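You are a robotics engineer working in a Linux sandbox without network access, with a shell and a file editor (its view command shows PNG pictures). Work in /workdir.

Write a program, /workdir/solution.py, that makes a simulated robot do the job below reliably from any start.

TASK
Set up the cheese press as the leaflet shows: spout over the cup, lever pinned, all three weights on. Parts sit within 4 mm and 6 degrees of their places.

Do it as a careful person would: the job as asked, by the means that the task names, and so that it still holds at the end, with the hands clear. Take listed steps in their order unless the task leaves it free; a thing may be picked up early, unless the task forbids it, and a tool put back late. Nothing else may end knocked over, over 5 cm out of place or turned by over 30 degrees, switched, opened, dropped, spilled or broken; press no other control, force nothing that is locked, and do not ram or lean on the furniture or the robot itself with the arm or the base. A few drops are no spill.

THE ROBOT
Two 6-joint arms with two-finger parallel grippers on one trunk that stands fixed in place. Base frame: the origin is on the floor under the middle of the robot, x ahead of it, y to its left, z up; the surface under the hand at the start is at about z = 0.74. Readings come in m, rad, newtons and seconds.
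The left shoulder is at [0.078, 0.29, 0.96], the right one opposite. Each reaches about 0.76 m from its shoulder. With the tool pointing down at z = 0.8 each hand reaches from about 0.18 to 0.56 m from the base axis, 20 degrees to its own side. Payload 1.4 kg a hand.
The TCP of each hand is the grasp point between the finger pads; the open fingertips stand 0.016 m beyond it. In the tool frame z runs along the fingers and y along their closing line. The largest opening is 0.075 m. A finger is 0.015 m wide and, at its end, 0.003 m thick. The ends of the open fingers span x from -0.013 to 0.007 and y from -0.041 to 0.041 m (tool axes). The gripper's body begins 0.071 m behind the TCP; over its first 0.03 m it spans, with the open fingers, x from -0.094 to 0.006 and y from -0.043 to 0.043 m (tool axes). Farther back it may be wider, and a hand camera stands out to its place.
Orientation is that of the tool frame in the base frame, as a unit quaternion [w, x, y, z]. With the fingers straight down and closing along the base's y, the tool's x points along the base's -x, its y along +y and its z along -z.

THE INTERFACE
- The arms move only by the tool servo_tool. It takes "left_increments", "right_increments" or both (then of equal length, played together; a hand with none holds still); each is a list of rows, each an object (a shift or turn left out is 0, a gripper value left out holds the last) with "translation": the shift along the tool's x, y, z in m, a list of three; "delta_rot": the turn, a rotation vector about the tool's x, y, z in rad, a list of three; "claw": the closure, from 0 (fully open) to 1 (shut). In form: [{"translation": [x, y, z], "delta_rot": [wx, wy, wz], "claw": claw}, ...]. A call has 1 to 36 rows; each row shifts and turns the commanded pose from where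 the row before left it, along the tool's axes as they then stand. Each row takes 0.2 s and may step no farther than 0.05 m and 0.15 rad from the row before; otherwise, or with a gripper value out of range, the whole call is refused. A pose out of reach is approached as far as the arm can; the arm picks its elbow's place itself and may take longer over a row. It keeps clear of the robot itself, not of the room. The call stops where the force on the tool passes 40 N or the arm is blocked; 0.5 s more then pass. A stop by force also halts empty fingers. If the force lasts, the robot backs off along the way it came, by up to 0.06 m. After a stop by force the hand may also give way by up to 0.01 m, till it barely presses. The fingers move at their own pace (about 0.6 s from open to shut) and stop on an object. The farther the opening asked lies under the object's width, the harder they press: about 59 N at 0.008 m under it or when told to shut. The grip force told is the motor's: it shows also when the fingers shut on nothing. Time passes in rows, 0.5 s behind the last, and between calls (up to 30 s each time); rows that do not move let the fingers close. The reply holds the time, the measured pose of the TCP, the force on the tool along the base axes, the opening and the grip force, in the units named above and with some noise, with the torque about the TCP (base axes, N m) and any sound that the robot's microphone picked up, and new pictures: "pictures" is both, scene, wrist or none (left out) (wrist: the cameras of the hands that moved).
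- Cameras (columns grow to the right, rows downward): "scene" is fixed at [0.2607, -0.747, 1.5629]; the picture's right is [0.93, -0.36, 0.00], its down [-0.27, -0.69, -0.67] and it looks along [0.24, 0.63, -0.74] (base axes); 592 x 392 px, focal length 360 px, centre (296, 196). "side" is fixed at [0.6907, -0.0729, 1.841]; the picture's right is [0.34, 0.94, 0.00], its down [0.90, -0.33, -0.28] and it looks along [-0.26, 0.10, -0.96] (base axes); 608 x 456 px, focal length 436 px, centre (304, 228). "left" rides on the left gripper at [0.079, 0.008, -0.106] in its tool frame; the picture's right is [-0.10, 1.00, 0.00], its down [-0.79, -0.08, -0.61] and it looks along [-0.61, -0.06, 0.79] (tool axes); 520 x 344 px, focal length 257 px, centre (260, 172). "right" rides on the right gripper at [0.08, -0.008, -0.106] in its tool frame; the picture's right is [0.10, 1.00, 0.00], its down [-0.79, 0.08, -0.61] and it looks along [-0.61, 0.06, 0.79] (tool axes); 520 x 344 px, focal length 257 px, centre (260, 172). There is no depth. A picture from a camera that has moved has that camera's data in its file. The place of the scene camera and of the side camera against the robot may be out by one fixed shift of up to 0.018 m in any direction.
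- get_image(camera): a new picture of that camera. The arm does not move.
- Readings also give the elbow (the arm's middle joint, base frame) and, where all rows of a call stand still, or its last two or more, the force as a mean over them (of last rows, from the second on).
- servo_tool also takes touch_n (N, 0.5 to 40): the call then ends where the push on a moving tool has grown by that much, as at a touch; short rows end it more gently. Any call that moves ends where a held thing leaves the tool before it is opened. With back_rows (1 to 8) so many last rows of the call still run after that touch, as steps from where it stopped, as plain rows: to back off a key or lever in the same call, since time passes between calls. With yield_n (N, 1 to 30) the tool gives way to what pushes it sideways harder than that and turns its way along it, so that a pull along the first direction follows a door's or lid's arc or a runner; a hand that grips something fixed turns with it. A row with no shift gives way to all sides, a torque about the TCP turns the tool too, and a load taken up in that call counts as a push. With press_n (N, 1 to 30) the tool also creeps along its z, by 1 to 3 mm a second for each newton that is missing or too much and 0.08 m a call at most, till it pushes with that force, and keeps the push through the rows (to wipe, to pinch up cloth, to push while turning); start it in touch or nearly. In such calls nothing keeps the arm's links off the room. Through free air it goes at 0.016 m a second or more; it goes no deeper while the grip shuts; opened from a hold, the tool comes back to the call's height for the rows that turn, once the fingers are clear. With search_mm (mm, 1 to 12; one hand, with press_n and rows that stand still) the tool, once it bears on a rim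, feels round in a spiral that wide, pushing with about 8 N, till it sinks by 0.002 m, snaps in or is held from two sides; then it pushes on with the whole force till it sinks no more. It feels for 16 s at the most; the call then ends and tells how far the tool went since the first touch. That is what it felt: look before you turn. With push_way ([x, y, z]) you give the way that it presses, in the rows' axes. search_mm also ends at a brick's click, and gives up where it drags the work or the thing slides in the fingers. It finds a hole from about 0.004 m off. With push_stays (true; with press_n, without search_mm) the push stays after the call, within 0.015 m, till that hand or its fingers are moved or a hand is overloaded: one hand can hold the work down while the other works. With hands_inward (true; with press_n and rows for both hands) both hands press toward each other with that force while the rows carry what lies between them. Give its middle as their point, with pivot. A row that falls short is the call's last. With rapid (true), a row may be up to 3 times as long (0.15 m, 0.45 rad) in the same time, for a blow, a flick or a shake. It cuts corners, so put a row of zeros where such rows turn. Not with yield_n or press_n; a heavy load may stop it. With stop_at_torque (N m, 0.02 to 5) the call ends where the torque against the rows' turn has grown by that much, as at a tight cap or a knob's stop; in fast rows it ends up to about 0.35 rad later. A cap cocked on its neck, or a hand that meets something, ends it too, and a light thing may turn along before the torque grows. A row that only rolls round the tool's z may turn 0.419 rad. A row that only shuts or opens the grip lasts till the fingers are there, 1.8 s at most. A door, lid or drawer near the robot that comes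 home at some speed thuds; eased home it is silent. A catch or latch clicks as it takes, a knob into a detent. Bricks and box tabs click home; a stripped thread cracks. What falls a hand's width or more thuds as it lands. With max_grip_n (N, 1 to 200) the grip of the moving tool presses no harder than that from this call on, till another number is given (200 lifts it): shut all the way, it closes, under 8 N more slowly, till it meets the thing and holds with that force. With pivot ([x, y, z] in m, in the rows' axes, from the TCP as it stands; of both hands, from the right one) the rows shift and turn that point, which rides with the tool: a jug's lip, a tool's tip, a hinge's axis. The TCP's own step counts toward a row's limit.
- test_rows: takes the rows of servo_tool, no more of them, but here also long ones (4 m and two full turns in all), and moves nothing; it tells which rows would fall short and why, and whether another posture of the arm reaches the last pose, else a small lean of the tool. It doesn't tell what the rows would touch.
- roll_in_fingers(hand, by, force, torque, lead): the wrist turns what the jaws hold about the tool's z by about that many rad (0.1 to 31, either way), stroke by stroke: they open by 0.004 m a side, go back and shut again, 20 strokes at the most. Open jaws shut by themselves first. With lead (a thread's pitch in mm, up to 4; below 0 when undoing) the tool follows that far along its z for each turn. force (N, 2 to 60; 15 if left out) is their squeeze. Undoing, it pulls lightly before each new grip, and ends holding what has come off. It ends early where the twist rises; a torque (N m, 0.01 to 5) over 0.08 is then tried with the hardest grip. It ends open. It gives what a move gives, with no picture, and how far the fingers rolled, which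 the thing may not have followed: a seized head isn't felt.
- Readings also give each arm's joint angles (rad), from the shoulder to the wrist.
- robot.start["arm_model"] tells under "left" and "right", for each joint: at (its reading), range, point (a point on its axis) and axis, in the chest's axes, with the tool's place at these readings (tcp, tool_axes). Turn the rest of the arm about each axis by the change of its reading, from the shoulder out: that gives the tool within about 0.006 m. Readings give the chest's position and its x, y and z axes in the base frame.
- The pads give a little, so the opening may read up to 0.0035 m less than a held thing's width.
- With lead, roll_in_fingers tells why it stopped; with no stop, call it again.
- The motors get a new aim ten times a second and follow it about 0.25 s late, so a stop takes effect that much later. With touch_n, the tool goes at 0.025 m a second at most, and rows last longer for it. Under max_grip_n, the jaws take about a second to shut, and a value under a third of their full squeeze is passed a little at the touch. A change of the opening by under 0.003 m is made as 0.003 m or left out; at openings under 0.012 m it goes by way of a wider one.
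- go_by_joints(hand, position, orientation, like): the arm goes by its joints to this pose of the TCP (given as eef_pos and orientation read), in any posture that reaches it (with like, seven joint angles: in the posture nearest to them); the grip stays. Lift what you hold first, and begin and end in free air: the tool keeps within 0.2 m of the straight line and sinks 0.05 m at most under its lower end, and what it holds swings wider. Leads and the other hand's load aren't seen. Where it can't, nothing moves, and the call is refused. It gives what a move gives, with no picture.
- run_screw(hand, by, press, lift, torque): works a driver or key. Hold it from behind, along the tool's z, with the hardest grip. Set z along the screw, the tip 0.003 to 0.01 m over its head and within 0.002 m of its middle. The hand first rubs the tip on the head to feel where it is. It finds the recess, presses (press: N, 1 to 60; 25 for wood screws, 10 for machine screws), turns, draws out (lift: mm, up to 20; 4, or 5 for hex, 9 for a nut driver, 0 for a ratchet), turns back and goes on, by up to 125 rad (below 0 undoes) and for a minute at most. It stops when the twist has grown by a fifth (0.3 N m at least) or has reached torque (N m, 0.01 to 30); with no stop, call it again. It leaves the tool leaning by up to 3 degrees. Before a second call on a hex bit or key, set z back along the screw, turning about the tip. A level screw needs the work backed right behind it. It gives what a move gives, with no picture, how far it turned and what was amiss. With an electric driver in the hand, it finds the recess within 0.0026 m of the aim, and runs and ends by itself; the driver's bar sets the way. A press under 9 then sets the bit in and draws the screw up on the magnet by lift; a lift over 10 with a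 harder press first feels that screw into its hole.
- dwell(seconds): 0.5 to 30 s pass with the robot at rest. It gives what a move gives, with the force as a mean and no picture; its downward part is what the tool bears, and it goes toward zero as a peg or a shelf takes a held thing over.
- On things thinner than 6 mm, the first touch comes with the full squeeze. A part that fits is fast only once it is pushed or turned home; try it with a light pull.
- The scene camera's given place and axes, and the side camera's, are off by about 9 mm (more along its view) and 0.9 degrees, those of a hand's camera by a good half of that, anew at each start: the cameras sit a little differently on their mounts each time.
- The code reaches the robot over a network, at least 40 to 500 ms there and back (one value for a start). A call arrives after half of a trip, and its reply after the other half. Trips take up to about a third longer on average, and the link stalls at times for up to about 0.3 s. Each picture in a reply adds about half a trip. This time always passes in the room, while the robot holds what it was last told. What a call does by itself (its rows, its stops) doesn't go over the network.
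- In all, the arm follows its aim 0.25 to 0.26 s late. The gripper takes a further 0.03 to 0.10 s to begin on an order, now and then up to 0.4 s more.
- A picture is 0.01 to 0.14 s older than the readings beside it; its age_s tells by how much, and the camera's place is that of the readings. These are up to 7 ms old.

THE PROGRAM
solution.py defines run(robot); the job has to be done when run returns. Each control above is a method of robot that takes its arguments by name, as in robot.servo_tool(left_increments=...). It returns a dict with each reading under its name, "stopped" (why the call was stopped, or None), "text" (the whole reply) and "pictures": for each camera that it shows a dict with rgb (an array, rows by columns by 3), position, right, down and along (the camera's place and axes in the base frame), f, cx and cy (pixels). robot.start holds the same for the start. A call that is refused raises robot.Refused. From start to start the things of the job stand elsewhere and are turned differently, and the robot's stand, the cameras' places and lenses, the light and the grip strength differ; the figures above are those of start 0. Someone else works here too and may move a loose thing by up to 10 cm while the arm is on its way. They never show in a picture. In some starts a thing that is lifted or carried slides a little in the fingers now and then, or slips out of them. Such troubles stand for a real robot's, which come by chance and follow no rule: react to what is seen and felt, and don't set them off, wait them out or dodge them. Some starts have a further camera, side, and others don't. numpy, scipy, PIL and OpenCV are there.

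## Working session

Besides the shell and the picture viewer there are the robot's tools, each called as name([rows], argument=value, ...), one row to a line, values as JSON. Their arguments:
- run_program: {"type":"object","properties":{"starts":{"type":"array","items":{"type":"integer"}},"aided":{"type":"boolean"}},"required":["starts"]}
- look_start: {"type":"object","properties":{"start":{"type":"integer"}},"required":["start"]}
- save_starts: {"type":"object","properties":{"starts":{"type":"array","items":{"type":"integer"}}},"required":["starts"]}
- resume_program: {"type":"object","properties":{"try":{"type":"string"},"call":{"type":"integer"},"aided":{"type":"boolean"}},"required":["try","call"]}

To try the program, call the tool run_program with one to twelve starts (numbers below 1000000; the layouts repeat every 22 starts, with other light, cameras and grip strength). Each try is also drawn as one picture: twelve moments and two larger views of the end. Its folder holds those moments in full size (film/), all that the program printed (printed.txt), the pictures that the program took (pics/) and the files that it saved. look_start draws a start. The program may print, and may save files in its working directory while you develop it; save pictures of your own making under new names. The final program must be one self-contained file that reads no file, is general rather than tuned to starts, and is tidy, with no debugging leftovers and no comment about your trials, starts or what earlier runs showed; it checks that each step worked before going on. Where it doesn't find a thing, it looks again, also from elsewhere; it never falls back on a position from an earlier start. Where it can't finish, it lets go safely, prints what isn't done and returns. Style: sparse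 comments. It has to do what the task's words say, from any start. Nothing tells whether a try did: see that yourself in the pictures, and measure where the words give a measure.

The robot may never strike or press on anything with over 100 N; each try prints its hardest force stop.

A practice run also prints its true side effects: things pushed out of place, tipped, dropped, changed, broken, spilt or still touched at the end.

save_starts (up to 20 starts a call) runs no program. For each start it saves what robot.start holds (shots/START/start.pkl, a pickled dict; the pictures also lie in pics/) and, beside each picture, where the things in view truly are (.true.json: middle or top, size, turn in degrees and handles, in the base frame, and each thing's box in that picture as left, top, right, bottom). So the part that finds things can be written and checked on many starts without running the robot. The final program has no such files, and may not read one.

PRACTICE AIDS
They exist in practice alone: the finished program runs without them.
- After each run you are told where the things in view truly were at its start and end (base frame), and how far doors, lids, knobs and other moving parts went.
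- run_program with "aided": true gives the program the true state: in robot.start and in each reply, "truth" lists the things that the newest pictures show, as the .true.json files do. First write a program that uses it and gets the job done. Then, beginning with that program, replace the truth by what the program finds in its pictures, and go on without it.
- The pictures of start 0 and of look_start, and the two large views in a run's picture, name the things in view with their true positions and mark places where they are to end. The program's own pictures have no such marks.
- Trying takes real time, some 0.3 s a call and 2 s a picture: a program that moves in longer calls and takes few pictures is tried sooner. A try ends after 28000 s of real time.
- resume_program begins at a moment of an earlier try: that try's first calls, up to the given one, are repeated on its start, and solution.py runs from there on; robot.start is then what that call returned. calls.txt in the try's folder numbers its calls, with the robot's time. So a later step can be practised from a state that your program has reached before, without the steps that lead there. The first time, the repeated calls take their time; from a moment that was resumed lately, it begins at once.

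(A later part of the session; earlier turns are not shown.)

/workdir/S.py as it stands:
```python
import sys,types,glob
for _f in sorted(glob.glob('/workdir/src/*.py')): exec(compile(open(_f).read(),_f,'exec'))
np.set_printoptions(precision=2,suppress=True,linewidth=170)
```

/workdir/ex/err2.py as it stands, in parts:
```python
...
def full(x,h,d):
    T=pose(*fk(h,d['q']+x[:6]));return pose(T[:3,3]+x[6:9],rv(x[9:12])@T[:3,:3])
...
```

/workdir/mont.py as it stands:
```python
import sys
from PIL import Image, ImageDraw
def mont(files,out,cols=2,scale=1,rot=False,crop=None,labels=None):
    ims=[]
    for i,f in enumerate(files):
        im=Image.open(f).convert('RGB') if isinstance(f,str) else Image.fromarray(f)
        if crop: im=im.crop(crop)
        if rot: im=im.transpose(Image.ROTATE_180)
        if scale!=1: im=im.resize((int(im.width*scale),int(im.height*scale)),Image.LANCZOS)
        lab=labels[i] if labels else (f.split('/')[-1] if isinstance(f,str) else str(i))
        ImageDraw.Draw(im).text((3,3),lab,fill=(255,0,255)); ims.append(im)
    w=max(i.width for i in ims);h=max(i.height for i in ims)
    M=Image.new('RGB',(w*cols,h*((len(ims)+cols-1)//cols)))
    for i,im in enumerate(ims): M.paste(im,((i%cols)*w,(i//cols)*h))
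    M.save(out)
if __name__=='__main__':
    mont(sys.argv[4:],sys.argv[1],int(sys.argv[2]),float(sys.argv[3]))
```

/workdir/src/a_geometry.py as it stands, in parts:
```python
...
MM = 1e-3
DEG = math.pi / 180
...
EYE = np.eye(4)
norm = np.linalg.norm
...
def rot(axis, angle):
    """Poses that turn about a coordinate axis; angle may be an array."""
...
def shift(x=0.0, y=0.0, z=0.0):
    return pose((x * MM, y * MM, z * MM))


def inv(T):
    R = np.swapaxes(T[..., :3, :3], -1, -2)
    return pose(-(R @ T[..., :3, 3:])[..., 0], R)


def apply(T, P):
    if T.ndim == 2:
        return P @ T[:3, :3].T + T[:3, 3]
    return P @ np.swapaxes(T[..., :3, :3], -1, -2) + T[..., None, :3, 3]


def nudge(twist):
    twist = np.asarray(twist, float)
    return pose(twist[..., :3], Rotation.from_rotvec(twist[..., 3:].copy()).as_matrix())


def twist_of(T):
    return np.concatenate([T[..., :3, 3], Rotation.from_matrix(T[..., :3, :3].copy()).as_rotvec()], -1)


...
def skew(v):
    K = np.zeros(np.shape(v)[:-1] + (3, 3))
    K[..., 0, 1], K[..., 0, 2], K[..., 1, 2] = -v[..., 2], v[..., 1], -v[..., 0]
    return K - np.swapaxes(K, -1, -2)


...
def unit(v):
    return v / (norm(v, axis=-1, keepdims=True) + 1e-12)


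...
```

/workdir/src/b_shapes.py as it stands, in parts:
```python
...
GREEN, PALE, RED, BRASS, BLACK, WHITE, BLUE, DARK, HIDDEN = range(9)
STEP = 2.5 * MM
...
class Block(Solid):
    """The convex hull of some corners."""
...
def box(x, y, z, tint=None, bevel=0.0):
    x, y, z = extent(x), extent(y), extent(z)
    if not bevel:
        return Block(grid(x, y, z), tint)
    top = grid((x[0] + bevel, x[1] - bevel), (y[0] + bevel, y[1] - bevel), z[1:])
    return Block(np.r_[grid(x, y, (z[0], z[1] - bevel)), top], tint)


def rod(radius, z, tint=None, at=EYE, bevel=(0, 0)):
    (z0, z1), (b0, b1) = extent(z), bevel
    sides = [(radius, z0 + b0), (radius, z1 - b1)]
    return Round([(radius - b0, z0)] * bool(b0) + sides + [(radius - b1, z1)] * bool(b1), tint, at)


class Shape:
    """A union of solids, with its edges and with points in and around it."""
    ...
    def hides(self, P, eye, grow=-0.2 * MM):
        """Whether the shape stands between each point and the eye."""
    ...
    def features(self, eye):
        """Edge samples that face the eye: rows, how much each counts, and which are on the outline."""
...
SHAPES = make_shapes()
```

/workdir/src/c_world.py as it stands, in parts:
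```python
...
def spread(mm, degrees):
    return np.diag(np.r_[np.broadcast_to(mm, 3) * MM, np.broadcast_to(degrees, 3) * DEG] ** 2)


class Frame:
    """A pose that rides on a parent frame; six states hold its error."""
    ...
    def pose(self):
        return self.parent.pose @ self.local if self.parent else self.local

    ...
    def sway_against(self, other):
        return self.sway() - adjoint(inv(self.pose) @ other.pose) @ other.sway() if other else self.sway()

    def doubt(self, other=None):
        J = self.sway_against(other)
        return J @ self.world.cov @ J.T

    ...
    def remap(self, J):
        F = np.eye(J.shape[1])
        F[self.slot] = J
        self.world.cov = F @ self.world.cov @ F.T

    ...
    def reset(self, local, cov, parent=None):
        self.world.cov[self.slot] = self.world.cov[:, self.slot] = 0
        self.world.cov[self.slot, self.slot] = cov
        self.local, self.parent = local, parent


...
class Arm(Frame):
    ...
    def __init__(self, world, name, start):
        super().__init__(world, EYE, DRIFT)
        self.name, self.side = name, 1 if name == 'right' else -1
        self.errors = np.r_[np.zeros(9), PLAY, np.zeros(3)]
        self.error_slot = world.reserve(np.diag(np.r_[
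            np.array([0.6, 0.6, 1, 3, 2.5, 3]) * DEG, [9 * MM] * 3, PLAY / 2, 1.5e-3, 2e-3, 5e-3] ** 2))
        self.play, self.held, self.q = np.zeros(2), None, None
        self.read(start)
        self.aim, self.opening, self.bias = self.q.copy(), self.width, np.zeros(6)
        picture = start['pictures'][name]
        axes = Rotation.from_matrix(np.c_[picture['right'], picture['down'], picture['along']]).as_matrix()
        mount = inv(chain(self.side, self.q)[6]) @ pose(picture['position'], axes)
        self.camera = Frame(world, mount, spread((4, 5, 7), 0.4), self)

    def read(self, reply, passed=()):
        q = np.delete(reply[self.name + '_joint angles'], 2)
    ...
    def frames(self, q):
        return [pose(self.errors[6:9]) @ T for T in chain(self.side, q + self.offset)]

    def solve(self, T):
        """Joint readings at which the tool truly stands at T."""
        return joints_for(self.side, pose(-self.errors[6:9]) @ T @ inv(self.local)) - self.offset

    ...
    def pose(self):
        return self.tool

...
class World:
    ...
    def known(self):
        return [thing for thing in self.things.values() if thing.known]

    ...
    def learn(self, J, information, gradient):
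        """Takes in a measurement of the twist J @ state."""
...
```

run_program(starts=[0,2,4,8,9,13,16,18], aided=true)

```text
start 0: the program ran to its end; ended at 100 s after 34 calls; force stops 0; side effects: none; picture: runs/006_start0/film.png
truly, at the start (base frame, m): cheese press base middle [0.456, 0.08, 0.844], turned -93.0 degrees; whey cup middle [0.269, 0.141, 0.757], turned 34.0 degrees; drip pan middle [0.362, 0.351, 0.75], turned -96.0 degrees; curd mold middle [0.565, 0.394, 0.77], turned -19.0 degrees; follower middle [0.263, -0.025, 0.757], turned -35.0 degrees; guide post middle [0.659, -0.431, 0.831], turned -35.0 degrees; cross bar middle [0.355, -0.249, 0.749], turned -84.0 degrees; plunger middle [0.581, -0.417, 0.78], turned 13.0 degrees; press lever middle [0.431, -0.242, 0.75], turned -86.0 degrees; pivot pin middle [0.259, 0.057, 0.749], turned -86.0 degrees; weight spindle middle [0.568, -0.108, 0.78], turned 150.0 degrees; iron weight middle [0.252, -0.152, 0.748], turned -16.0 degrees; iron weight middle [0.267, -0.25, 0.748], turned -92.0 degrees; iron weight middle [0.281, -0.43, 0.748], turned -65.0 degrees
truly, at the end (base frame, m): cheese press base middle [0.456, 0.08, 0.844], turned -93.0 degrees; whey cup middle [0.269, 0.141, 0.757], turned 34.0 degrees; drip pan middle [0.362, 0.351, 0.75], turned -96.0 degrees; curd mold middle [0.565, 0.394, 0.77], turned -19.0 degrees; follower middle [0.263, -0.025, 0.757], turned -35.0 degrees; guide post middle [0.659, -0.431, 0.831], turned -35.0 degrees; cross bar middle [0.355, -0.249, 0.749], turned -84.0 degrees; plunger middle [0.581, -0.417, 0.78], turned 13.0 degrees; press lever middle [0.431, -0.242, 0.75], turned -86.0 degrees; pivot pin middle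 [0.259, 0.057, 0.749], turned -86.0 degrees; weight spindle middle [0.568, -0.108, 0.78], turned 150.0 degrees; iron weight middle [0.252, -0.152, 0.748], turned -16.0 degrees; iron weight middle [0.267, -0.25, 0.748], turned -92.0 degrees; iron weight middle [0.281, -0.43, 0.748], turned -65.0 degrees

start 2: the program ran to its end; ended at 98 s after 34 calls; force stops 0; side effects: none; picture: runs/006_start2/film.png
truly, at the start (base frame, m): cheese press base middle [0.574, 0.016, 0.844], turned -91.0 degrees; whey cup middle [0.708, 0.315, 0.757], turned 113.0 degrees; drip pan middle [0.413, 0.308, 0.75], turned -80.0 degrees; curd mold middle [0.568, 0.238, 0.77], turned 179.0 degrees; follower middle [0.382, -0.109, 0.757], turned 16.0 degrees; guide post middle [0.626, -0.17, 0.831], turned -78.0 degrees; cross bar middle [0.467, -0.324, 0.749], turned 99.0 degrees; plunger middle [0.743, -0.345, 0.78], turned 108.0 degrees; press lever middle [0.558, -0.309, 0.75], turned -88.0 degrees; pivot pin middle [0.373, 0.146, 0.749], turned -159.0 degrees; weight spindle middle [0.618, -0.247, 0.79], turned -13.0 degrees; iron weight middle [0.365, -0.274, 0.748], turned -40.0 degrees; iron weight middle [0.497, -0.54, 0.748], turned 95.0 degrees; iron weight middle [0.375, -0.536, 0.748], turned 99.0 degrees
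truly, at the end (base frame, m): cheese press base middle [0.574, 0.016, 0.844], turned -91.0 degrees; whey cup middle [0.708, 0.315, 0.757], turned 113.0 degrees; drip pan middle [0.413, 0.308, 0.75], turned -80.0 degrees; curd mold middle [0.568, 0.238, 0.77], turned 179.0 degrees; follower middle [0.382, -0.109, 0.757], turned 16.0 degrees; guide post middle [0.626, -0.17, 0.831], turned -78.0 degrees; cross bar middle [0.467, -0.324, 0.749], turned 99.0 degrees; plunger middle [0.743, -0.345, 0.78], turned 108.0 degrees; press lever middle [0.558, -0.309, 0.75], turned -88.0 degrees; pivot pin middle [0.373, 0.146, 0.749], turned -159.0 degrees; weight spindle middle [0.618, -0.247, 0.79], turned -13.0 degrees; iron weight middle [0.365, -0.274, 0.748], turned -40.0 degrees; iron weight middle [0.497, -0.54, 0.748], turned 95.0 degrees; iron weight middle [0.375, -0.536, 0.748], turned 99.0 degrees

start 4: the program ran to its end; ended at 105 s after 34 calls; force stops 0; side effects: none; picture: runs/006_start4/film.png
truly, at the start (base frame, m): cheese press base middle [0.494, 0.06, 0.844], turned -90.0 degrees; whey cup middle [0.317, 0.127, 0.757], turned 168.0 degrees; drip pan middle [0.32, 0.298, 0.75], turned 2.0 degrees; curd mold middle [0.463, 0.286, 0.77], turned 108.0 degrees; follower middle [0.335, -0.007, 0.757], turned -105.0 degrees; guide post middle [0.682, 0.037, 0.831], turned -74.0 degrees; cross bar middle [0.434, -0.289, 0.749], turned 89.0 degrees; plunger middle [0.633, -0.421, 0.78], turned -51.0 degrees; press lever middle [0.52, -0.277, 0.75], turned -90.0 degrees; pivot pin middle [0.45, 0.448, 0.749], turned 54.0 degrees; weight spindle middle [0.681, -0.331, 0.754], turned -84.0 degrees; iron weight middle [0.327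, -0.165, 0.748], turned -131.0 degrees; iron weight middle [0.343, -0.272, 0.748], turned 136.0 degrees; iron weight middle [0.329, -0.489, 0.748], turned 66.0 degrees
truly, at the end (base frame, m): cheese press base middle [0.494, 0.06, 0.844], turned -90.0 degrees; whey cup middle [0.317, 0.127, 0.757], turned 168.0 degrees; drip pan middle [0.32, 0.298, 0.75], turned 2.0 degrees; curd mold middle [0.463, 0.286, 0.77], turned 108.0 degrees; follower middle [0.335, -0.007, 0.757], turned -105.0 degrees; guide post middle [0.682, 0.037, 0.831], turned -74.0 degrees; cross bar middle [0.434, -0.289, 0.749], turned 89.0 degrees; plunger middle [0.633, -0.421, 0.78], turned -51.0 degrees; press lever middle [0.52, -0.277, 0.75], turned -90.0 degrees; pivot pin middle [0.45, 0.448, 0.749], turned 54.0 degrees; weight spindle middle [0.681, -0.331, 0.754], turned -84.0 degrees; iron weight middle [0.327, -0.165, 0.748], turned -131.0 degrees; iron weight middle [0.343, -0.272, 0.748], turned 136.0 degrees; iron weight middle [0.329, -0.489, 0.748], turned 66.0 degrees

start 8: the program ran to its end; ended at 103 s after 34 calls; force stops 0; side effects: none; picture: runs/006_start8/film.png
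truly, at the start (base frame, m): cheese press base middle [0.468, 0.126, 0.844], turned -89.0 degrees; whey cup middle [0.233, 0.223, 0.757], turned -107.0 degrees; drip pan middle [0.299, 0.423, 0.75], turned 52.0 degrees; curd mold middle [0.68, 0.322, 0.77], turned 38.0 degrees; follower middle [0.243, 0.026, 0.757], turned -77.0 degrees; guide post middle [0.441, -0.378, 0.831], turned 158.0 degrees; cross bar middle [0.323, -0.221, 0.749], turned -94.0 degrees; plunger middle [0.566, -0.19, 0.78], turned 168.0 degrees; press lever middle [0.392, -0.214, 0.75], turned -91.0 degrees; pivot pin middle [0.534, 0.356, 0.749], turned -161.0 degrees; weight spindle middle [0.57, -0.12, 0.78], turned -116.0 degrees; iron weight middle [0.23, -0.174, 0.748], turned -80.0 degrees; iron weight middle [0.211, -0.305, 0.748], turned 179.0 degrees; iron weight middle [0.303, -0.46, 0.748], turned -142.0 degrees
truly, at the end (base frame, m): cheese press base middle [0.468, 0.126, 0.844], turned -89.0 degrees; whey cup middle [0.233, 0.223, 0.757], turned -107.0 degrees; drip pan middle [0.299, 0.423, 0.75], turned 52.0 degrees; curd mold middle [0.68, 0.322, 0.77], turned 38.0 degrees; follower middle [0.243, 0.026, 0.757], turned -77.0 degrees; guide post middle [0.441, -0.378, 0.831], turned 158.0 degrees; cross bar middle [0.323, -0.221, 0.749], turned -94.0 degrees; plunger middle [0.566, -0.19, 0.78], turned 168.0 degrees; press lever middle [0.392, -0.214, 0.75], turned -91.0 degrees; pivot pin middle [0.534, 0.356, 0.749], turned -161.0 degrees; weight spindle middle [0.57, -0.12, 0.78], turned -116.0 degrees; iron weight middle [0.23, -0.174, 0.748], turned -80.0 degrees; iron weight middle [0.211, -0.305, 0.748], turned 179.0 degrees; iron weight middle [0.303,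 -0.46, 0.748], turned -142.0 degrees

start 9: the program ran to its end; ended at 99 s after 34 calls; force stops 0; side effects: none; picture: runs/006_start9/film.png
truly, at the start (base frame, m): cheese press base middle [0.483, 0.096, 0.844], turned -79.0 degrees; whey cup middle [0.261, 0.123, 0.757], turned 152.0 degrees; drip pan middle [0.373, 0.443, 0.75], turned -143.0 degrees; curd mold middle [0.72, 0.334, 0.77], turned 22.0 degrees; follower middle [0.257, -0.061, 0.757], turned 24.0 degrees; guide post middle [0.362, -0.112, 0.831], turned 77.0 degrees; cross bar middle [0.367, -0.269, 0.749], turned -91.0 degrees; plunger middle [0.268, -0.15, 0.78], turned 171.0 degrees; press lever middle [0.44, -0.265, 0.75], turned -91.0 degrees; pivot pin middle [0.523, 0.331, 0.749], turned 4.0 degrees; weight spindle middle [0.625, -0.216, 0.754], turned -42.0 degrees; iron weight middle [0.506, -0.124, 0.748], turned -160.0 degrees; iron weight middle [0.289, -0.228, 0.748], turned 57.0 degrees; iron weight middle [0.364, -0.458, 0.748], turned 165.0 degrees
truly, at the end (base frame, m): cheese press base middle [0.416, 0.129, 0.844], turned -78.0 degrees; whey cup middle [0.261, 0.123, 0.757], turned 152.0 degrees; drip pan middle [0.373, 0.443, 0.75], turned -143.0 degrees; curd mold middle [0.72, 0.334, 0.77], turned 22.0 degrees; follower middle [0.257, -0.061, 0.757], turned 24.0 degrees; guide post middle [0.362, -0.112, 0.831], turned 77.0 degrees; cross bar middle [0.367, -0.269, 0.749], turned -91.0 degrees; plunger middle [0.268, -0.15, 0.78], turned 171.0 degrees; press lever middle [0.44, -0.265, 0.75], turned -91.0 degrees; pivot pin middle [0.523, 0.331, 0.749], turned 4.0 degrees; weight spindle middle [0.625, -0.216, 0.754], turned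 -42.0 degrees; iron weight middle [0.506, -0.124, 0.748], turned -160.0 degrees; iron weight middle [0.289, -0.228, 0.748], turned 57.0 degrees; iron weight middle [0.364, -0.458, 0.748], turned 165.0 degrees

start 13: the program ran to its end; ended at 109 s after 34 calls; force stops 0; side effects: none; picture: runs/006_start13/film.png
truly, at the start (base frame, m): cheese press base middle [0.605, -0.01, 0.844], turned -90.0 degrees; whey cup middle [0.573, 0.202, 0.757], turned -26.0 degrees; drip pan middle [0.492, 0.368, 0.75], turned 158.0 degrees; curd mold middle [0.718, 0.38, 0.77], turned 125.0 degrees; follower middle [0.413, -0.177, 0.757], turned -150.0 degrees; guide post middle [0.686, -0.452, 0.831], turned 61.0 degrees; cross bar middle [0.53, -0.306, 0.749], turned -90.0 degrees; plunger middle [0.77, -0.028, 0.78], turned 29.0 degrees; press lever middle [0.585, -0.369, 0.75], turned -92.0 degrees; pivot pin middle [0.422, -0.035, 0.749], turned 99.0 degrees; weight spindle middle [0.756, -0.223, 0.78], turned 85.0 degrees; iron weight middle [0.435, 0.114, 0.748], turned -35.0 degrees; iron weight middle [0.396, -0.364, 0.748], turned -84.0 degrees; iron weight middle [0.447, -0.5, 0.748], turned -146.0 degrees
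truly, at the end (base frame, m): cheese press base middle [0.605, -0.01, 0.844], turned -90.0 degrees; whey cup middle [0.573, 0.202, 0.757], turned -26.0 degrees; drip pan middle [0.492, 0.368, 0.75], turned 158.0 degrees; curd mold middle [0.718, 0.38, 0.77], turned 125.0 degrees; follower middle [0.413, -0.177, 0.757], turned -150.0 degrees; guide post middle [0.686, -0.452, 0.831], turned 61.0 degrees; cross bar middle [0.53, -0.306, 0.749], turned -90.0 degrees; plunger middle [0.77, -0.028, 0.78], turned 29.0 degrees; press lever middle [0.585, -0.369, 0.75], turned -92.0 degrees; pivot pin middle [0.422, -0.035, 0.749], turned 99.0 degrees; weight spindle middle [0.756, -0.223, 0.78], turned 85.0 degrees; iron weight middle [0.435, 0.114, 0.748], turned -35.0 degrees; iron weight middle [0.396, -0.364, 0.748], turned -84.0 degrees; iron weight middle [0.447, -0.5, 0.748], turned -146.0 degrees

start 16: the program ran to its end; ended at 102 s after 34 calls; force stops 0; side effects: none; picture: runs/006_start16/film.png
truly, at the start (base frame, m): cheese press base middle [0.612, 0.001, 0.844], turned -97.0 degrees; whey cup middle [0.408, 0.108, 0.757], turned -105.0 degrees; drip pan middle [0.478, 0.267, 0.75], turned -58.0 degrees; curd mold middle [0.698, 0.279, 0.77], turned 0.0 degrees; follower middle [0.409, -0.057, 0.757], turned 24.0 degrees; guide post middle [0.542, -0.434, 0.776], turned -180.0 degrees; cross bar middle [0.532, -0.42, 0.749], turned -89.0 degrees; plunger middle [0.64, -0.224, 0.78], turned -138.0 degrees; press lever middle [0.583, -0.391, 0.75], turned -90.0 degrees; pivot pin middle [0.554, 0.146, 0.749], turned -92.0 degrees; weight spindle middle [0.453, -0.449, 0.77], turned -54.0 degrees; iron weight middle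 [0.451, -0.201, 0.748], turned -169.0 degrees; iron weight middle [0.408, -0.283, 0.748], turned -103.0 degrees; iron weight middle [0.427, -0.376, 0.748], turned -80.0 degrees
truly, at the end (base frame, m): cheese press base middle [0.612, 0.001, 0.844], turned -97.0 degrees; whey cup middle [0.408, 0.108, 0.757], turned -105.0 degrees; drip pan middle [0.478, 0.267, 0.75], turned -58.0 degrees; curd mold middle [0.698, 0.279, 0.77], turned 0.0 degrees; follower middle [0.409, -0.057, 0.757], turned 24.0 degrees; guide post middle [0.542, -0.434, 0.776], turned -180.0 degrees; cross bar middle [0.532, -0.42, 0.749], turned -89.0 degrees; plunger middle [0.64, -0.224, 0.78], turned -138.0 degrees; press lever middle [0.583, -0.391, 0.75], turned -90.0 degrees; pivot pin middle [0.554, 0.146, 0.749], turned -92.0 degrees; weight spindle middle [0.453, -0.449, 0.77], turned -54.0 degrees; iron weight middle [0.451, -0.201, 0.748], turned -169.0 degrees; iron weight middle [0.408, -0.283, 0.748], turned -103.0 degrees; iron weight middle [0.427, -0.376, 0.748], turned -80.0 degrees

start 18: the program ran to its end; ended at 115 s after 34 calls; force stops 0; side effects: none; picture: runs/006_start18/film.png
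truly, at the start (base frame, m): cheese press base middle [0.554, 0.144, 0.844], turned -95.0 degrees; whey cup middle [0.356, 0.258, 0.757], turned -65.0 degrees; drip pan middle [0.372, 0.503, 0.75], turned -100.0 degrees; curd mold middle [0.576, 0.494, 0.77], turned -137.0 degrees; follower middle [0.359, 0.046, 0.757], turned -105.0 degrees; guide post middle [0.445, -0.092, 0.776], turned 0.0 degrees; cross bar middle [0.438, -0.188, 0.749], turned -93.0 degrees; plunger middle [0.664, -0.106, 0.78], turned 143.0 degrees; press lever middle [0.49, -0.182, 0.75], turned -90.0 degrees; pivot pin middle [0.338, 0.153, 0.749], turned 0.0 degrees; weight spindle middle [0.443, -0.367, 0.78], turned -104.0 degrees; iron weight middle [0.325, -0.085, 0.748], turned -62.0 degrees; iron weight middle [0.354, -0.163, 0.748], turned -3.0 degrees; iron weight middle [0.33, -0.322, 0.748], turned 172.0 degrees
truly, at the end (base frame, m): cheese press base middle [0.554, 0.144, 0.844], turned -95.0 degrees; whey cup middle [0.356, 0.258, 0.757], turned -65.0 degrees; drip pan middle [0.372, 0.503, 0.75], turned -100.0 degrees; curd mold middle [0.576, 0.494, 0.77], turned -137.0 degrees; follower middle [0.359, 0.046, 0.757], turned -105.0 degrees; guide post middle [0.445, -0.092, 0.776], turned 0.0 degrees; cross bar middle [0.438, -0.188, 0.749], turned -93.0 degrees; plunger middle [0.664, -0.106, 0.78], turned 143.0 degrees; press lever middle [0.49, -0.182, 0.75], turned -90.0 degrees; pivot pin middle [0.338, 0.153, 0.749], turned 0.0 degrees; weight spindle middle [0.443, -0.367, 0.78], turned -104.0 degrees; iron weight middle [0.325, -0.085, 0.748], turned -62.0 degrees; iron weight middle [0.354, -0.163, 0.748], turned -3.0 degrees; iron weight middle [0.33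, -0.322, 0.748], turned 172.0 degrees
```

```bash
cd /workdir; ls runs
```

```text
003_start0
004_start0
005_start0
005_start14
005_start5
006_start0
006_start13
006_start16
006_start18
006_start2
006_start4
006_start8
006_start9
```

```bash
cd /workdir; cat > rl.py <<'E'
import pickle,glob
def load(d):
    f=open(glob.glob(f'/workdir/runs/{d}/log.pkl')[0],'rb');L=[]
    while True:
        try: L.append(pickle.load(f))
        except EOFError: return L
def pics(L): return [(i,h,r['pictures'][h]['rgb']) for i,(n,k,r) in enumerate(L) if i for h in('left','right') if h in r.get('pictures',{})]
E
python - <<'E'
from rl import *
from mont import mont
L=load('006_start9');P=pics(L)
mont([p[2] for p in P],'v/m0.png',5,0.6,rot=True,labels=[f'{p[0]} {p[1]}' for p in P])
for i,(n,k,r) in enumerate(L):
    b=[t['centre'] for t in r.get('truth',[]) if 'base' in t['name']];print(i,r['clock'],b,end='; ')
E
```

```text
0 0.0 [[0.483, 0.096, 0.844]]; 1 2.2 [[0.483, 0.096, 0.844]]; 2 3.6 [[0.483, 0.096, 0.844]]; 3 6.8 [[0.483, 0.096, 0.844]]; 4 9.7 [[0.483, 0.096, 0.844]]; 5 11.7 [[0.416, 0.129, 0.844]]; 6 16.2 [[0.416, 0.129, 0.844]]; 7 17.8 [[0.416, 0.129, 0.844]]; 8 21.5 [[0.416, 0.129, 0.844]]; 9 23.5 [[0.416, 0.129, 0.844]]; 10 25.6 [[0.416, 0.129, 0.844]]; 11 28.2 [[0.416, 0.129, 0.844]]; 12 30.5 [[0.416, 0.129, 0.844]]; 13 32.5 [[0.416, 0.129, 0.844]]; 14 36.0 [[0.416, 0.129, 0.844]]; 15 39.9 [[0.416, 0.129, 0.844]]; 16 43.7 [[0.416, 0.129, 0.844]]; 17 48.1 [[0.416, 0.129, 0.844]]; 18 51.2 [[0.416, 0.129, 0.844]]; 19 54.4 [[0.416, 0.129, 0.844]]; 20 57.3 [[0.416, 0.129, 0.844]]; 21 59.3 [[0.416, 0.129, 0.844]]; 22 63.8 [[0.416, 0.129, 0.844]]; 23 65.4 [[0.416, 0.129, 0.844]]; 24 69.1 [[0.416, 0.129, 0.844]]; 25 71.1 [[0.416, 0.129, 0.844]]; 26 73.2 [[0.416, 0.129, 0.844]]; 27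 75.9 [[0.416, 0.129, 0.844]]; 28 78.2 [[0.416, 0.129, 0.844]]; 29 80.2 [[0.416, 0.129, 0.844]]; 30 83.7 [[0.416, 0.129, 0.844]]; 31 87.5 [[0.416, 0.129, 0.844]]; 32 91.4 [[0.416, 0.129, 0.844]]; 33 95.8 [[0.416, 0.129, 0.844]]; 34 99.0 [[0.416, 0.129, 0.844]]; 
```

View /workdir/v/m0.png

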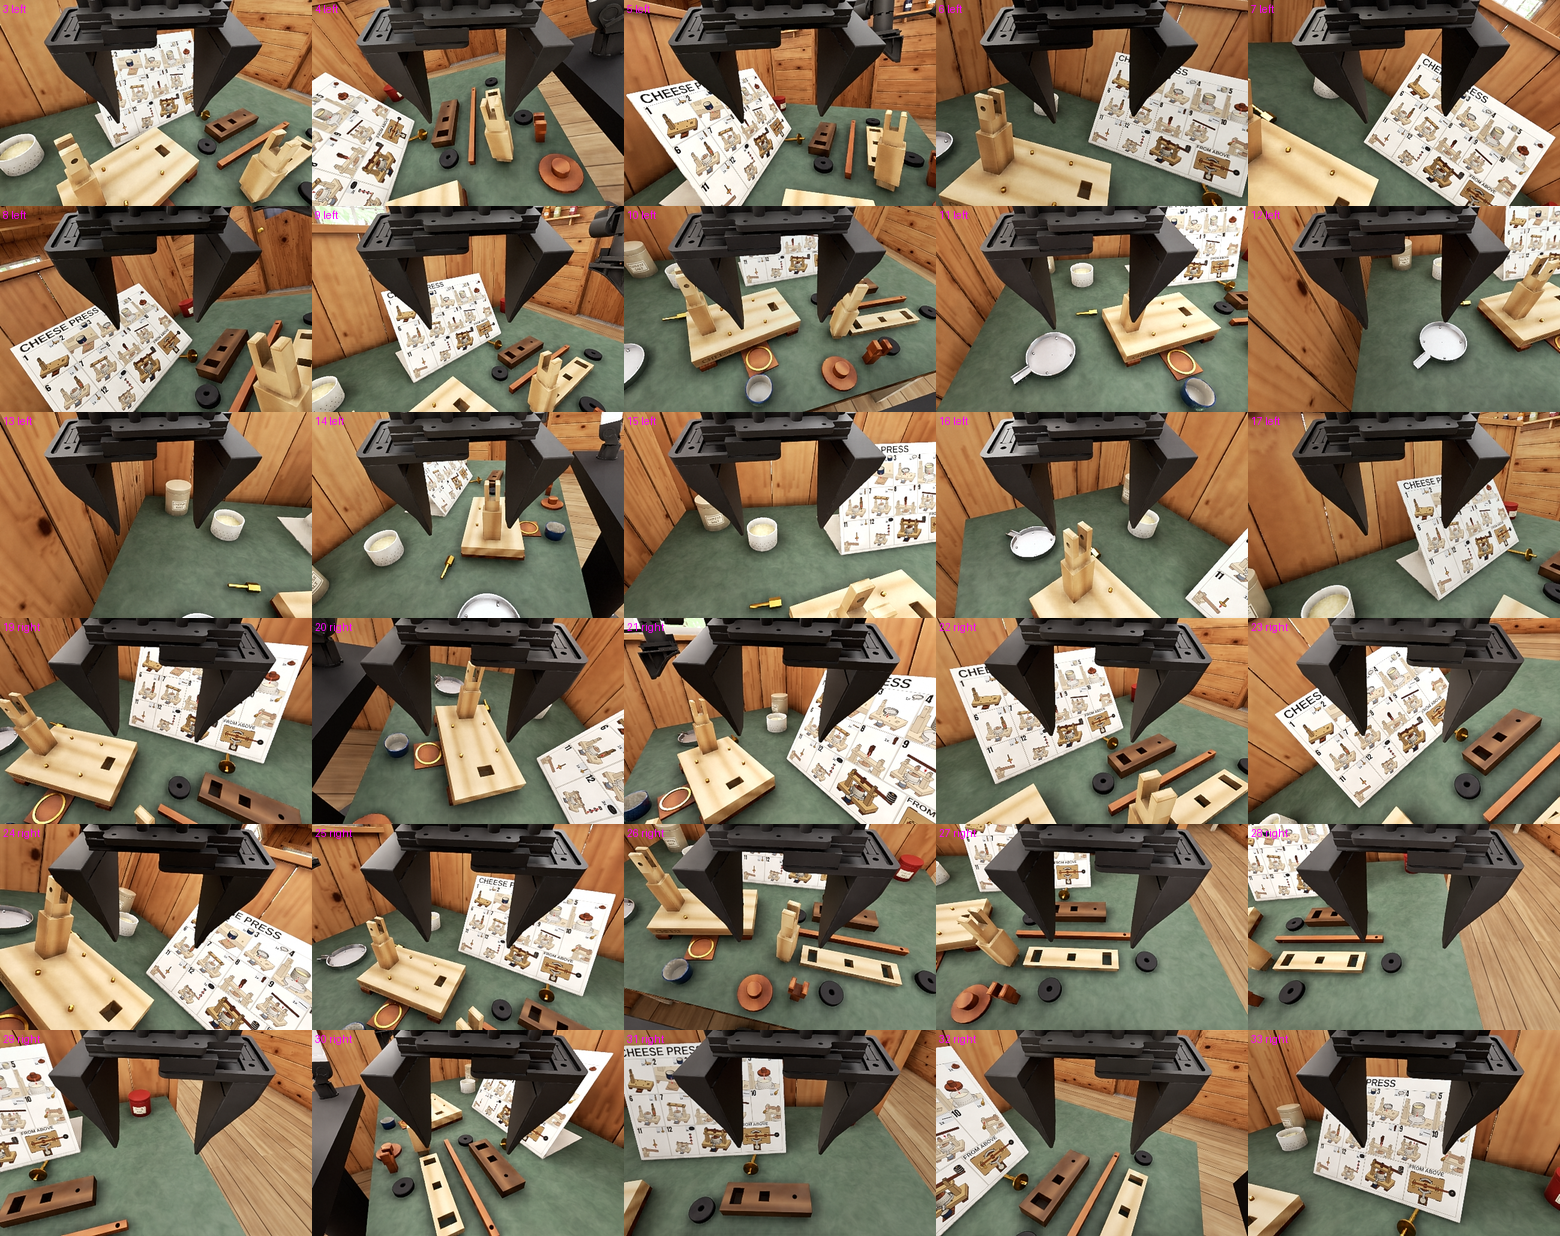

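```bash
cd /workdir; cat > src/d_body.py <<'E'

# ------------------------------------------- the robot's own room, as spheres

def beads(a, b, radius, n):
    return np.c_[np.linspace(a, b, n), np.full(n, radius)] * MM


FINGER = Shape(Block([(5, 0, 16), (-8, 0, 16), (5, 3, 16), (-8, 3, 16), (7.5, 0, 10), (-13, 0, 10), (7.5, 4, 10),
                      (-13, 4, 10), (7.5, 3, -66), (7.5, 26, -58), (7.5, 26, -66), (-70, 3, -66), (-70, 26, -66)], BLACK),
               box((-94, 9), (-36, 28), (-95, -64), BLACK))
FINGER_BEADS = np.concatenate([beads((front - r, r, z), (back + r, r, z), r, n) for z, r, front, back, n in [
    (14.5, 1.5, 6, -11, 5), (10.5, 2, 7.5, -13, 5), (5.5, 2.5, 7.5, -14, 5), (0, 3, 7.5, -18, 5), (-6, 4, 8, -23, 5),
    (-13, 5, 8, -29, 5), (-22, 6.5, 9, -36, 5), (-32, 8, 9, -45, 5), (-44, 10.5, 10, -56, 4), (-58, 13, 10, -80, 5)]])
HAND_BEADS = np.concatenate([beads((-10, y, -86), (-78, y, -86), 21, 4) for y in (-28, 0, 28)] + [
    beads((-44, 0, -112), (-44, 0, -166), 42, 3), beads((10, 0, -122), (55, 0, -116), 15, 3),
    beads((82, -7, -109), (82, 7, -109), 19, 2)])
ARM_BEADS = [(1, beads((0, 0, 0), (0, 0, 264), 46, 6)), (2, beads((20, 0, 50), (245, 0, 60), 42, 6)),
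             (3, beads((0, 0, -10), (35, 0, -74), 44, 3))]
SHELF = Shape(box((-110, 160), 435, (785, 880), DARK), rod(45, (0, 1700), DARK, shift(-40)))


def hand_beads(width):
    finger = FINGER_BEADS + [0, width / 2, 0, 0]
    return np.r_[finger, finger * [1, -1, 1, 1], HAND_BEADS]


def body_beads(frames, width):
    """Centres and radii of the spheres of a whole arm; those of the links come first."""
    groups = ARM_BEADS + [(6, hand_beads(width))]
    return (np.concatenate([apply(frames[link], b[:, :3]) for link, b in groups], -2),
            np.concatenate([b[:, 3] for _, b in groups]))


def finger_poses(T, width):
    return [T @ np.diag([1.0, side, 1, 1]) @ pose((0, width / 2, 0)) for side in (1, -1)]

E
cat > src/e_vision.py <<'E'

# ------------------------------------------------------------------- vision

class Eye:
    """A hand camera at some pose, and what stands in its way."""

    def __init__(self, world, arm, tool, width):
        self.world, self.arm = world, arm
        self.f, self.centre, self.size = arm.lens
        self.pose = tool @ arm.camera.local
        self.fingers = finger_poses(tool, width)
        other = world.other(arm)
        self.beads = body_beads(other.links, other.width)

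    def pixels(self, P):
        return self.centre + self.f * P[..., :2] / np.maximum(P[..., 2:], 1e-3)

    def shows(self, P, screens):
        """Indices of the points that are in the picture and not behind anything."""
        C = apply(inv(self.pose), P)
        uv, eye = self.pixels(C), self.pose[:3, 3]
        index = np.flatnonzero((C[:, 2] > 0.03) & (uv > 4).all(1) & (uv < self.size - 5).all(1))
        screens = [(FINGER, T, 2 * MM) for T in self.fingers] + [(SHELF, EYE, 0.0)] + screens
        for shape, T, grow in screens:
            near = index[self.grazes(P[index], apply(T, shape.middle)[None], shape.radius)]
            if len(near):
                back = inv(T)
                index = np.setdiff1d(index, near[shape.hides(apply(back, P[near]), apply(back, eye), grow)], True)
        return index[~self.grazes(P[index], self.beads[0], self.beads[1] + 2 * MM)]

    def grazes(self, P, centres, radii):
        eye = self.pose[:3, 3]
        ray, off = P - eye, centres - eye
        length, along = (ray * ray).sum(1)[:, None], ray @ off.T
        t = np.clip(along / length, 0, 1)
        return ((off * off).sum(1) - 2 * t * along + t * t * length < radii ** 2).any(1)

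    def screens(self, without=None):
        return [(t.shape, t.pose, 0.3 * MM) for t in self.world.known() if t is not without]

    def sight(self, shape, T, screens, most=260):
        return Sight(self, shape, T, screens + [(shape, T, -0.2 * MM)], most)


class Sight:
    """The edges of one shape that one camera should see."""

    def __init__(self, eye, shape, T, screens, most):
        self.eye, self.shape, self.T, self.screens = eye, shape, T, screens
        self.M = inv(eye.pose) @ T
        rows, weight, rim = shape.features(inv(self.M)[:3, 3])
        self.rows, self.weight, self.rim = rows, weight, rim
        stride = max(1, len(rows) // (3 * most))
        index = np.arange(0, len(rows), stride)
        index = index[eye.shows(apply(T, rows[index, 0]), screens)]
        if len(index) > most:
            stride *= len(index) / most
            index = index[np.linspace(0, len(index) - 1, most).astype(int)]
        self.rows, self.rim = rows[index], rim[index]
        self.length = np.minimum(self.project(np.zeros(6))[3] * stride, 12)
        self.weight = weight[index] * self.length

    def motion(self, P, z):
        """Pixels of points of the shape, and how they move with its twist."""
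        M = self.M @ nudge(z)
        C = apply(M, P)
        D = np.zeros((len(P), 2, 3))
        D[:, 0, 0] = D[:, 1, 1] = 1
        D[:, :, 2] = -C[:, :2] / C[:, 2:]
        D = D * (self.eye.f / C[:, 2])[:, None, None] @ M[:3, :3]
        return self.eye.pixels(C), np.concatenate([D, -D @ skew(P)], 2)

    def project(self, z):
        uv, J = self.motion(self.rows[:, 0], z)
        along = (J[:, :, :3] @ self.rows[:, 1, :, None])[..., 0]
        normal = unit(along[:, ::-1] * [-1, 1])
        out = (J[:, :, :3] @ self.rows[:, 2:].sum(1)[:, :, None])[..., 0]
        normal *= np.where((normal * out).sum(1) < 0, -1, 1)[:, None]
        return uv, normal, J, norm(along, axis=1) * STEP

    def rates(self, z):
        uv, normal, J, _ = self.project(z)
        return uv, normal, (normal[:, None] @ J)[:, 0]

    def skin(self):
        P, tints = self.shape.skin[:200], self.shape.tints[:200]
        index = self.eye.shows(apply(self.T, P), self.screens[:-1])
        return P[index], tints[index]


class View(Eye):
    """A picture that was taken."""

    def __init__(self, world, arm, picture):
        super().__init__(world, arm, arm.tool, arm.width)
        self.rgb = picture['rgb']
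        self.image = cv2.GaussianBlur(self.rgb.astype(np.float32), (0, 0), 0.6)
        self.maps = None

    def edge_maps(self):
        """Edge strength in eight directions, at three degrees of blur."""
        if self.maps is None:
            gx, gy = (cv2.Sobel(self.image, cv2.CV_32F, *d) / 8 for d in ((1, 0), (0, 1)))
            xx, yy, xy = (np.einsum('ijk,ijk->ij', a, b) for a, b in ((gx, gx), (gy, gy), (gx, gy)))
            power = [np.sqrt(np.maximum(c * c * xx + s * s * yy + 2 * c * s * xy, 0))
                     for c, s in ((math.cos(a), math.sin(a)) for a in np.arange(8) * math.pi / 8)]
            strength = [np.clip((power[k] - 1.7 * power[k - 4] - 3) / 15, 0, 1) for k in range(8)]
            self.maps = {}
            for r in (1, 3, 6):
                disc = cv2.getStructuringElement(cv2.MORPH_ELLIPSE, (2 * r + 1,) * 2)
                wide = [cv2.GaussianBlur(cv2.dilate(s, disc), (0, 0), 0.7 * r) for s in strength]
                maps = np.stack([m - 0.7 * cv2.blur(m, (41, 41)) for m in wide]).astype(np.float16)
                self.maps[r] = np.pad(maps, ((0, 0), (1, 1), (1, 1)), constant_values=0.1)
        return self.maps

    def nearest_edge(self, uv, normal, reach):
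        """Offset of the likeliest edge along each normal, and how clear it is."""
        d = np.arange(-reach - 1.5, reach + 1.6, 0.5)
        profile = 0
        for side in (-1, 0, 1):
            X = ((uv + side * normal[:, ::-1] * [1, -1])[:, None] + d[:, None] * normal[:, None]).astype(np.float32)
            profile = profile + cv2.remap(self.image, X[..., 0], X[..., 1], cv2.INTER_LINEAR,
                                          borderMode=cv2.BORDER_REPLICATE) / 3
        G = norm(profile[:, 4:] - profile[:, :-4], axis=2) / 2
        d, middle = d[3:-3], G[:, 1:-1]
        peak = (middle >= G[:, :-2]) & (middle > G[:, 2:]) & (middle > 4.5)
        merit = peak * np.minimum(middle, 25) * np.exp(-(d / reach) ** 2)
        i, j = np.arange(len(uv)), merit.argmax(1)
        a, b, c = G[i, j], G[i, j + 1], G[i, j + 2]
        offset = d[j] + 0.25 * np.clip((a - c) / np.minimum(a - 2 * b + c, -1e-6), -1, 1)
        return offset, (merit.max(1) > 0) * np.minimum(b / 14, 1)


def root(cov):
    values, vectors = np.linalg.eigh(cov)
    return vectors * np.sqrt(np.maximum(values, 0))


def anneal(sights, cov, random):
    """The twist within cov that lays the edges best onto those in the pictures."""
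    L, parts = root(cov), []
    total = sum(s.weight.sum() for s in sights)
    for s in sights:
        uv, normal, J, _ = s.project(np.zeros(6))
        i = random.choice(len(uv), max(1, int(160 * s.weight.sum() / total)), p=s.weight / s.weight.sum())
        way = np.round(np.arctan2(normal[i, 1], normal[i, 0]) * 8 / math.pi).astype(int) % 8
        parts.append((s.eye, uv[i], way, J[i].reshape(-1, 6) @ L))

    def score(X, blur):
        merit = -0.5 * (X * X).sum(1)
        for view, uv, way, J in parts:
            U = np.clip(uv + (X @ J.T).reshape(len(X), -1, 2) + 1.5, 0, view.size + 1).astype(int)
            merit += 0.6 * view.edge_maps()[blur][way, U[..., 1], U[..., 0]].sum(1, dtype=np.float32)
        return merit

    J = np.concatenate([p[3] for p in parts])
    _, gain, axes = np.linalg.svd(J / math.sqrt(len(J) / 2), full_matrices=False)
    X = 1.1 * random.standard_normal((3000 if gain[0] > 5 else 500, 6))
    for blur, pixels, keep in ((6, 4, 150), (6, 3, 100), (3, 2, 60), (3, 1.5, 40), (1, 1, 20), (1, 0.6, 10)):
        if blur < 6 or gain[0] > 5:
            X = X[np.argsort(-score(X, blur))[:keep]]
            Y = np.repeat(X, 600 // keep, 0)
            X = np.r_[X, Y + (random.standard_normal(Y.shape) * np.minimum(pixels / (gain + 1e-9), 0.5)) @ axes]
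    return L @ X[score(X, 1).argmax()]


EDGE_TRUST = 0.3


def align(sights, cov, z):
    """Refines a twist on the nearest edges; also gives its information and the share of edges found."""
    for reach in (3.5, 2.5, 2, 2):
        found = []
        for s in sights:
            uv, normal, A = s.rates(z)
            offset, clear = s.eye.nearest_edge(uv, normal, reach)
            found.append((A, offset + A @ z, clear * s.weight))
        A, target, weight = (np.concatenate(column) for column in zip(*found))
        for _ in range(3):
            miss = target - A @ z
            W = EDGE_TRUST * weight / (1 + (miss / (0.4 * reach)) ** 2) ** 2
            information, gradient = A.T @ (A * W[:, None]), A.T @ (W * target)
            z = cov @ np.linalg.solve(np.eye(6) + information @ cov, gradient)
    hits = weight * np.exp(-(target - A @ z) ** 2)
    return z, information, gradient, hits.sum() / sum(s.weight.sum() for s in sights)


def blur_of(sight, cov):
    """How far, in pixels, the edges may be from where they are expected."""
    A = sight.rates(np.zeros(6))[2]
    return math.sqrt(np.average(((A @ cov) * A).sum(1), weights=sight.weight))


def track(view, thing):
    """Updates the filter from one thing in one picture. True: found, False: not there, None: not in sight."""
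    world, camera = view.world, view.arm.camera
    view.pose, view.fingers = camera.pose, finger_poses(view.arm.tool, view.arm.width)
    screens = view.screens(thing)
    sight = view.sight(thing.shape, thing.pose, screens)
    if sight.weight.sum() < 40:
        return None
    cov, z = thing.doubt(camera), np.zeros(6)
    if blur_of(sight, cov) > 1.3:
        z = anneal([sight], cov, world.random)
    z, information, gradient, share = align([sight], cov, z)
    thing.share = share
    if share < 0.35:
        return False
    world.learn(thing.sway_against(camera), information, gradient)
    return True

E
python - <<'E'
import re
s=open('/workdir/src/c_world.py').read()
s=s.replace("""        self.camera = Frame(world, mount, spread((4, 5, 7), 0.4), self)
""","""        self.camera = Frame(world, mount, spread((4, 5, 7), 0.4), self)
        self.lens = picture['f'], np.array([picture['cx'], picture['cy']]) - 0.5, np.array(picture['rgb'].shape[1::-1])
""")
open('/workdir/src/c_world.py','w').write(s)
E
cat > dv.py <<'E'
from S import *
from rl import *
from mont import mont
import time
NAME={'cheese press base':'base','guide post':'post','cross bar':'bar','plunger':'plunger','press lever':'lever','pivot pin':'pin','weight spindle':'spindle','iron weight':'weight','follower':'follower','whey cup':'cup','curd mold':'mold','drip pan':'pan'}
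def true_poses(things):
    out={};n=0
    for t in sorted(things,key=lambda t:t['centre'][1]):
        k=NAME.get(t['name'])
        if not k: continue
        R=rot(2,t['yaw']*DEG)@rot(1,t['tilt']*DEG);sh=SHAPES[k]
        T=pose(t['centre'])@R@pose(-sh.middle)
        if not t['tilt'] and k!='pin' and abs(T[2,3]-0.74)<0.0016: T[2,3]=0.74
        if k=='weight': n+=1;k+=f' {n}'
        out[k]=T,t['tilt']
    return out
def overlay(view,things,scale=2,beads=False,dots=True):
    im=cv2.resize(view.rgb,None,fx=scale,fy=scale,interpolation=cv2.INTER_CUBIC)
    for t in things:
        s=view.sight(t.shape,t.pose,view.screens(t),most=500)
        if len(s.rows):
            for (u,v),r in zip((s.project(np.zeros(6))[0]+.5)*scale-.5,s.rim): cv2.circle(im,(int(u*16),int(v*16)),15,(0,255,255) if r else (255,0,255),-1,cv2.LINE_AA,4)
    if beads:
        for T in view.fingers:
            for so in FINGER.solids:
                for u,v in view.pixels(apply(inv(view.pose)@T,so.rows[:,0]))*scale: cv2.circle(im,(int(u),int(v)),1,(0,255,0),-1)
    return np.ascontiguousarray(im[::-1,::-1])
E
cat > t_track.py <<'E'
from dv import *
import sys
def go(d,show=()):
    L=load(d);w=World(L[0][2]);tp=true_poses(L[-1][2]['truth']);views=[];ims=[]
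    for k,(T,tilt) in tp.items():
        if not tilt: w.things[k].reset(T,spread((.5,.5,.1),(.05,.05,.4)));w.things[k].known=True
    t0=time.time()
    for i,(n,k,r) in enumerate(L):
        if i==0: continue
        for a in w.arms: a.read(r)
        if true_poses(r['truth']).get('base',tp['base'])[0][0,3]!=tp['base'][0][0,3]: continue
        for a in w.arms:
            if a.name in r['pictures']:
                v=View(w,a,r['pictures'][a.name]);res=[]
                for t in w.known():
                    l0=a.local.copy();ok=track(v,t)
                    if ok is not None: res.append(f"{t.name[:3]}{t.share*100:.0f}")
                v.pose=a.camera.pose;v.maps=None;views.append(v)
                if show: print(i,a.name,' '.join(res),twist_of(a.local)*1e3)
                if i in show: ims.append(overlay(v,w.known(),beads=True))
    for a in w.arms: print(d,a.name,'dq',a.errors[:6]/DEG,'t',a.errors[6:9]*1e3,'play',a.errors[9:11]/DEG,'sag',a.errors[11:]*1e3,'mount',a.camera.local[:3,3]*1e3,np.sqrt(np.diag(a.camera.doubt(a)))[:3]*1e3)
    print('time',time.time()-t0)
    if ims: mont(ims,'v/a.png',2,0.75)
    return w,views
if __name__=='__main__': go(sys.argv[1],[int(x) for x in sys.argv[2:]])
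E
python t_track.py 006_start2 3 11 19 27
```

```text
3 left bas81 cup55 mol84 fol77 pos65 bar77 lev90 spi71 wei88 wei89 [ 0.02 -0.01 -0.03 -0.18 -0.3  -0.05]
4 left bas86 fol78 pos80 bar86 lev88 wei86 wei87 wei91 [-0.07  0.   -0.26 -0.38 -0.37 -1.31]
5 left bas77 fol78 pos80 bar83 plu63 lev93 spi60 wei78 wei79 wei90 [-0.13  0.02 -0.1  -0.75  0.54 -0.98]
6 left bas82 pan60 mol76 pos76 [ 0.05 -0.07 -0.48  1.56  1.06  0.75]
7 left bas83 pan54 mol83 pos85 [ 0.35  0.25  0.23  0.51  2.07 -0.32]
8 left bas82 pos80 bar88 plu77 lev89 spi71 wei89 [-0.06  0.41 -0.5   0.8  -0.4  -0.78]
9 left bas82 cup55 mol74 fol77 pos81 bar70 plu73 lev89 spi75 wei88 wei89 wei91 [-0.52  0.36 -0.1   0.69 -1.56  0.28]
10 left bas77 pan59 mol85 fol78 pos81 bar85 lev88 pin59 wei87 wei90 [ 0.05  0.33 -0.3   1.11 -1.13  0.8 ]
11 left bas81 cup69 pan60 mol74 pos80 lev67 pin69 [-0.06  0.65  0.16 -1.2   0.18 -0.16]
12 left bas79 pan56 mol75 [ 0.06  0.2   0.06 -0.53  0.74  1.05]
13 left cup62 pan75 mol84 [ 0.07  0.09  0.24 -0.87  0.8   0.99]
14 left bas75 cup62 pan55 mol73 lev95 spi41 [ 0.03  0.12  0.21 -0.33  0.47 -0.58]
15 left bas75 cup59 mol86 [ 0.01  0.07  0.05 -1.07 -0.02  0.38]
16 left bas73 cup61 pan61 mol80 [-0.32 -0.13 -0.04  1.29  1.46  0.79]
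17 left bas79 cup55 pos80 plu80 spi54 [ 0.55 -0.33  0.13 -0.55  0.53 -1.41]
19 right bas74 pan61 mol72 pos73 plu66 lev90 pin62 spi79 [-0.02  0.03  0.    0.1  -0.22  0.09]
20 right bas75 pan57 mol67 pin52 [ 0.02  0.08  0.29 -0.41  0.26  0.72]
21 right bas79 pan61 mol69 pos70 pin63 [-0.11 -0.16  0.29  0.29 -1.2   0.52]
22 right bas79 mol83 pos78 bar85 plu67 lev89 spi75 wei78 wei90 [ 0.13 -0.7   0.16 -1.28  0.34  1.47]
23 right bas83 pos75 bar87 lev92 spi73 [ 0.39 -0.84  0.48 -0.35  0.57 -0.21]
24 right bas78 cup63 pan57 mol74 [ 0.2  -0.2   0.27 -0.42  0.58 -0.1 ]
25 right bas70 cup65 pan56 mol68 pos76 plu72 lev91 pin72 spi76 [-0.06  0.05  0.18 -1.59 -0.3  -0.2 ]
26 right bas68 pan59 fol73 pos68 bar82 lev87 pin55 wei92 [-0.19 -0.7  -0.19  0.09 -1.65  2.96]
27 right bas70 cup59 fol72 bar78 plu67 lev91 spi74 wei85 wei92 wei84 [-0.46 -0.7  -0.05 -3.38 -4.63  3.54]
28 right bas68 fol60 pos72 bar74 lev86 wei87 wei89 wei78 [-0.39 -0.7  -0.38 -4.51 -5.91  3.15]
29 right pos40 bar84 plu78 lev91 spi62 wei90 [-0.39  0.1  -0.61 -5.76 -2.96  1.95]
30 right bas75 mol60 fol68 pos72 bar85 plu80 lev90 spi73 wei87 [-0.22 -0.5  -0.   -0.15 -1.24  1.03]
31 right bas80 pos78 bar98 plu69 lev89 spi79 wei87 [-0.03  0.17 -0.35 -2.84 -0.13  0.93]
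32 right bas99 pos72 bar84 plu78 lev88 spi76 wei83 wei90 [-0.37 -0.68 -0.17 -1.95  1.55  2.85]
33 right bas80 mol64 pos74 plu76 [-0.02  0.56 -0.08 -0.12 -0.63  0.34]
006_start2 left dq [ 0.43 -0.42 -0.78 -4.05  1.28  2.26] t [-21.57   2.37  -3.57] play [0.15 0.1 ] sag [ 0.9  -0.7   3.59] mount [  77.61   10.37 -107.94] [0.9  0.77 0.7 ]
006_start2 right dq [-0.36 -0.17 -0.03 -2.79 -0.57  3.09] t [-8.95 -1.73  1.89] play [0.11 0.02] sag [0.37 1.8  5.55] mount [  77.84   -6.71 -111.48] [0.91 0.85 0.76]
time 2.622844696044922
```

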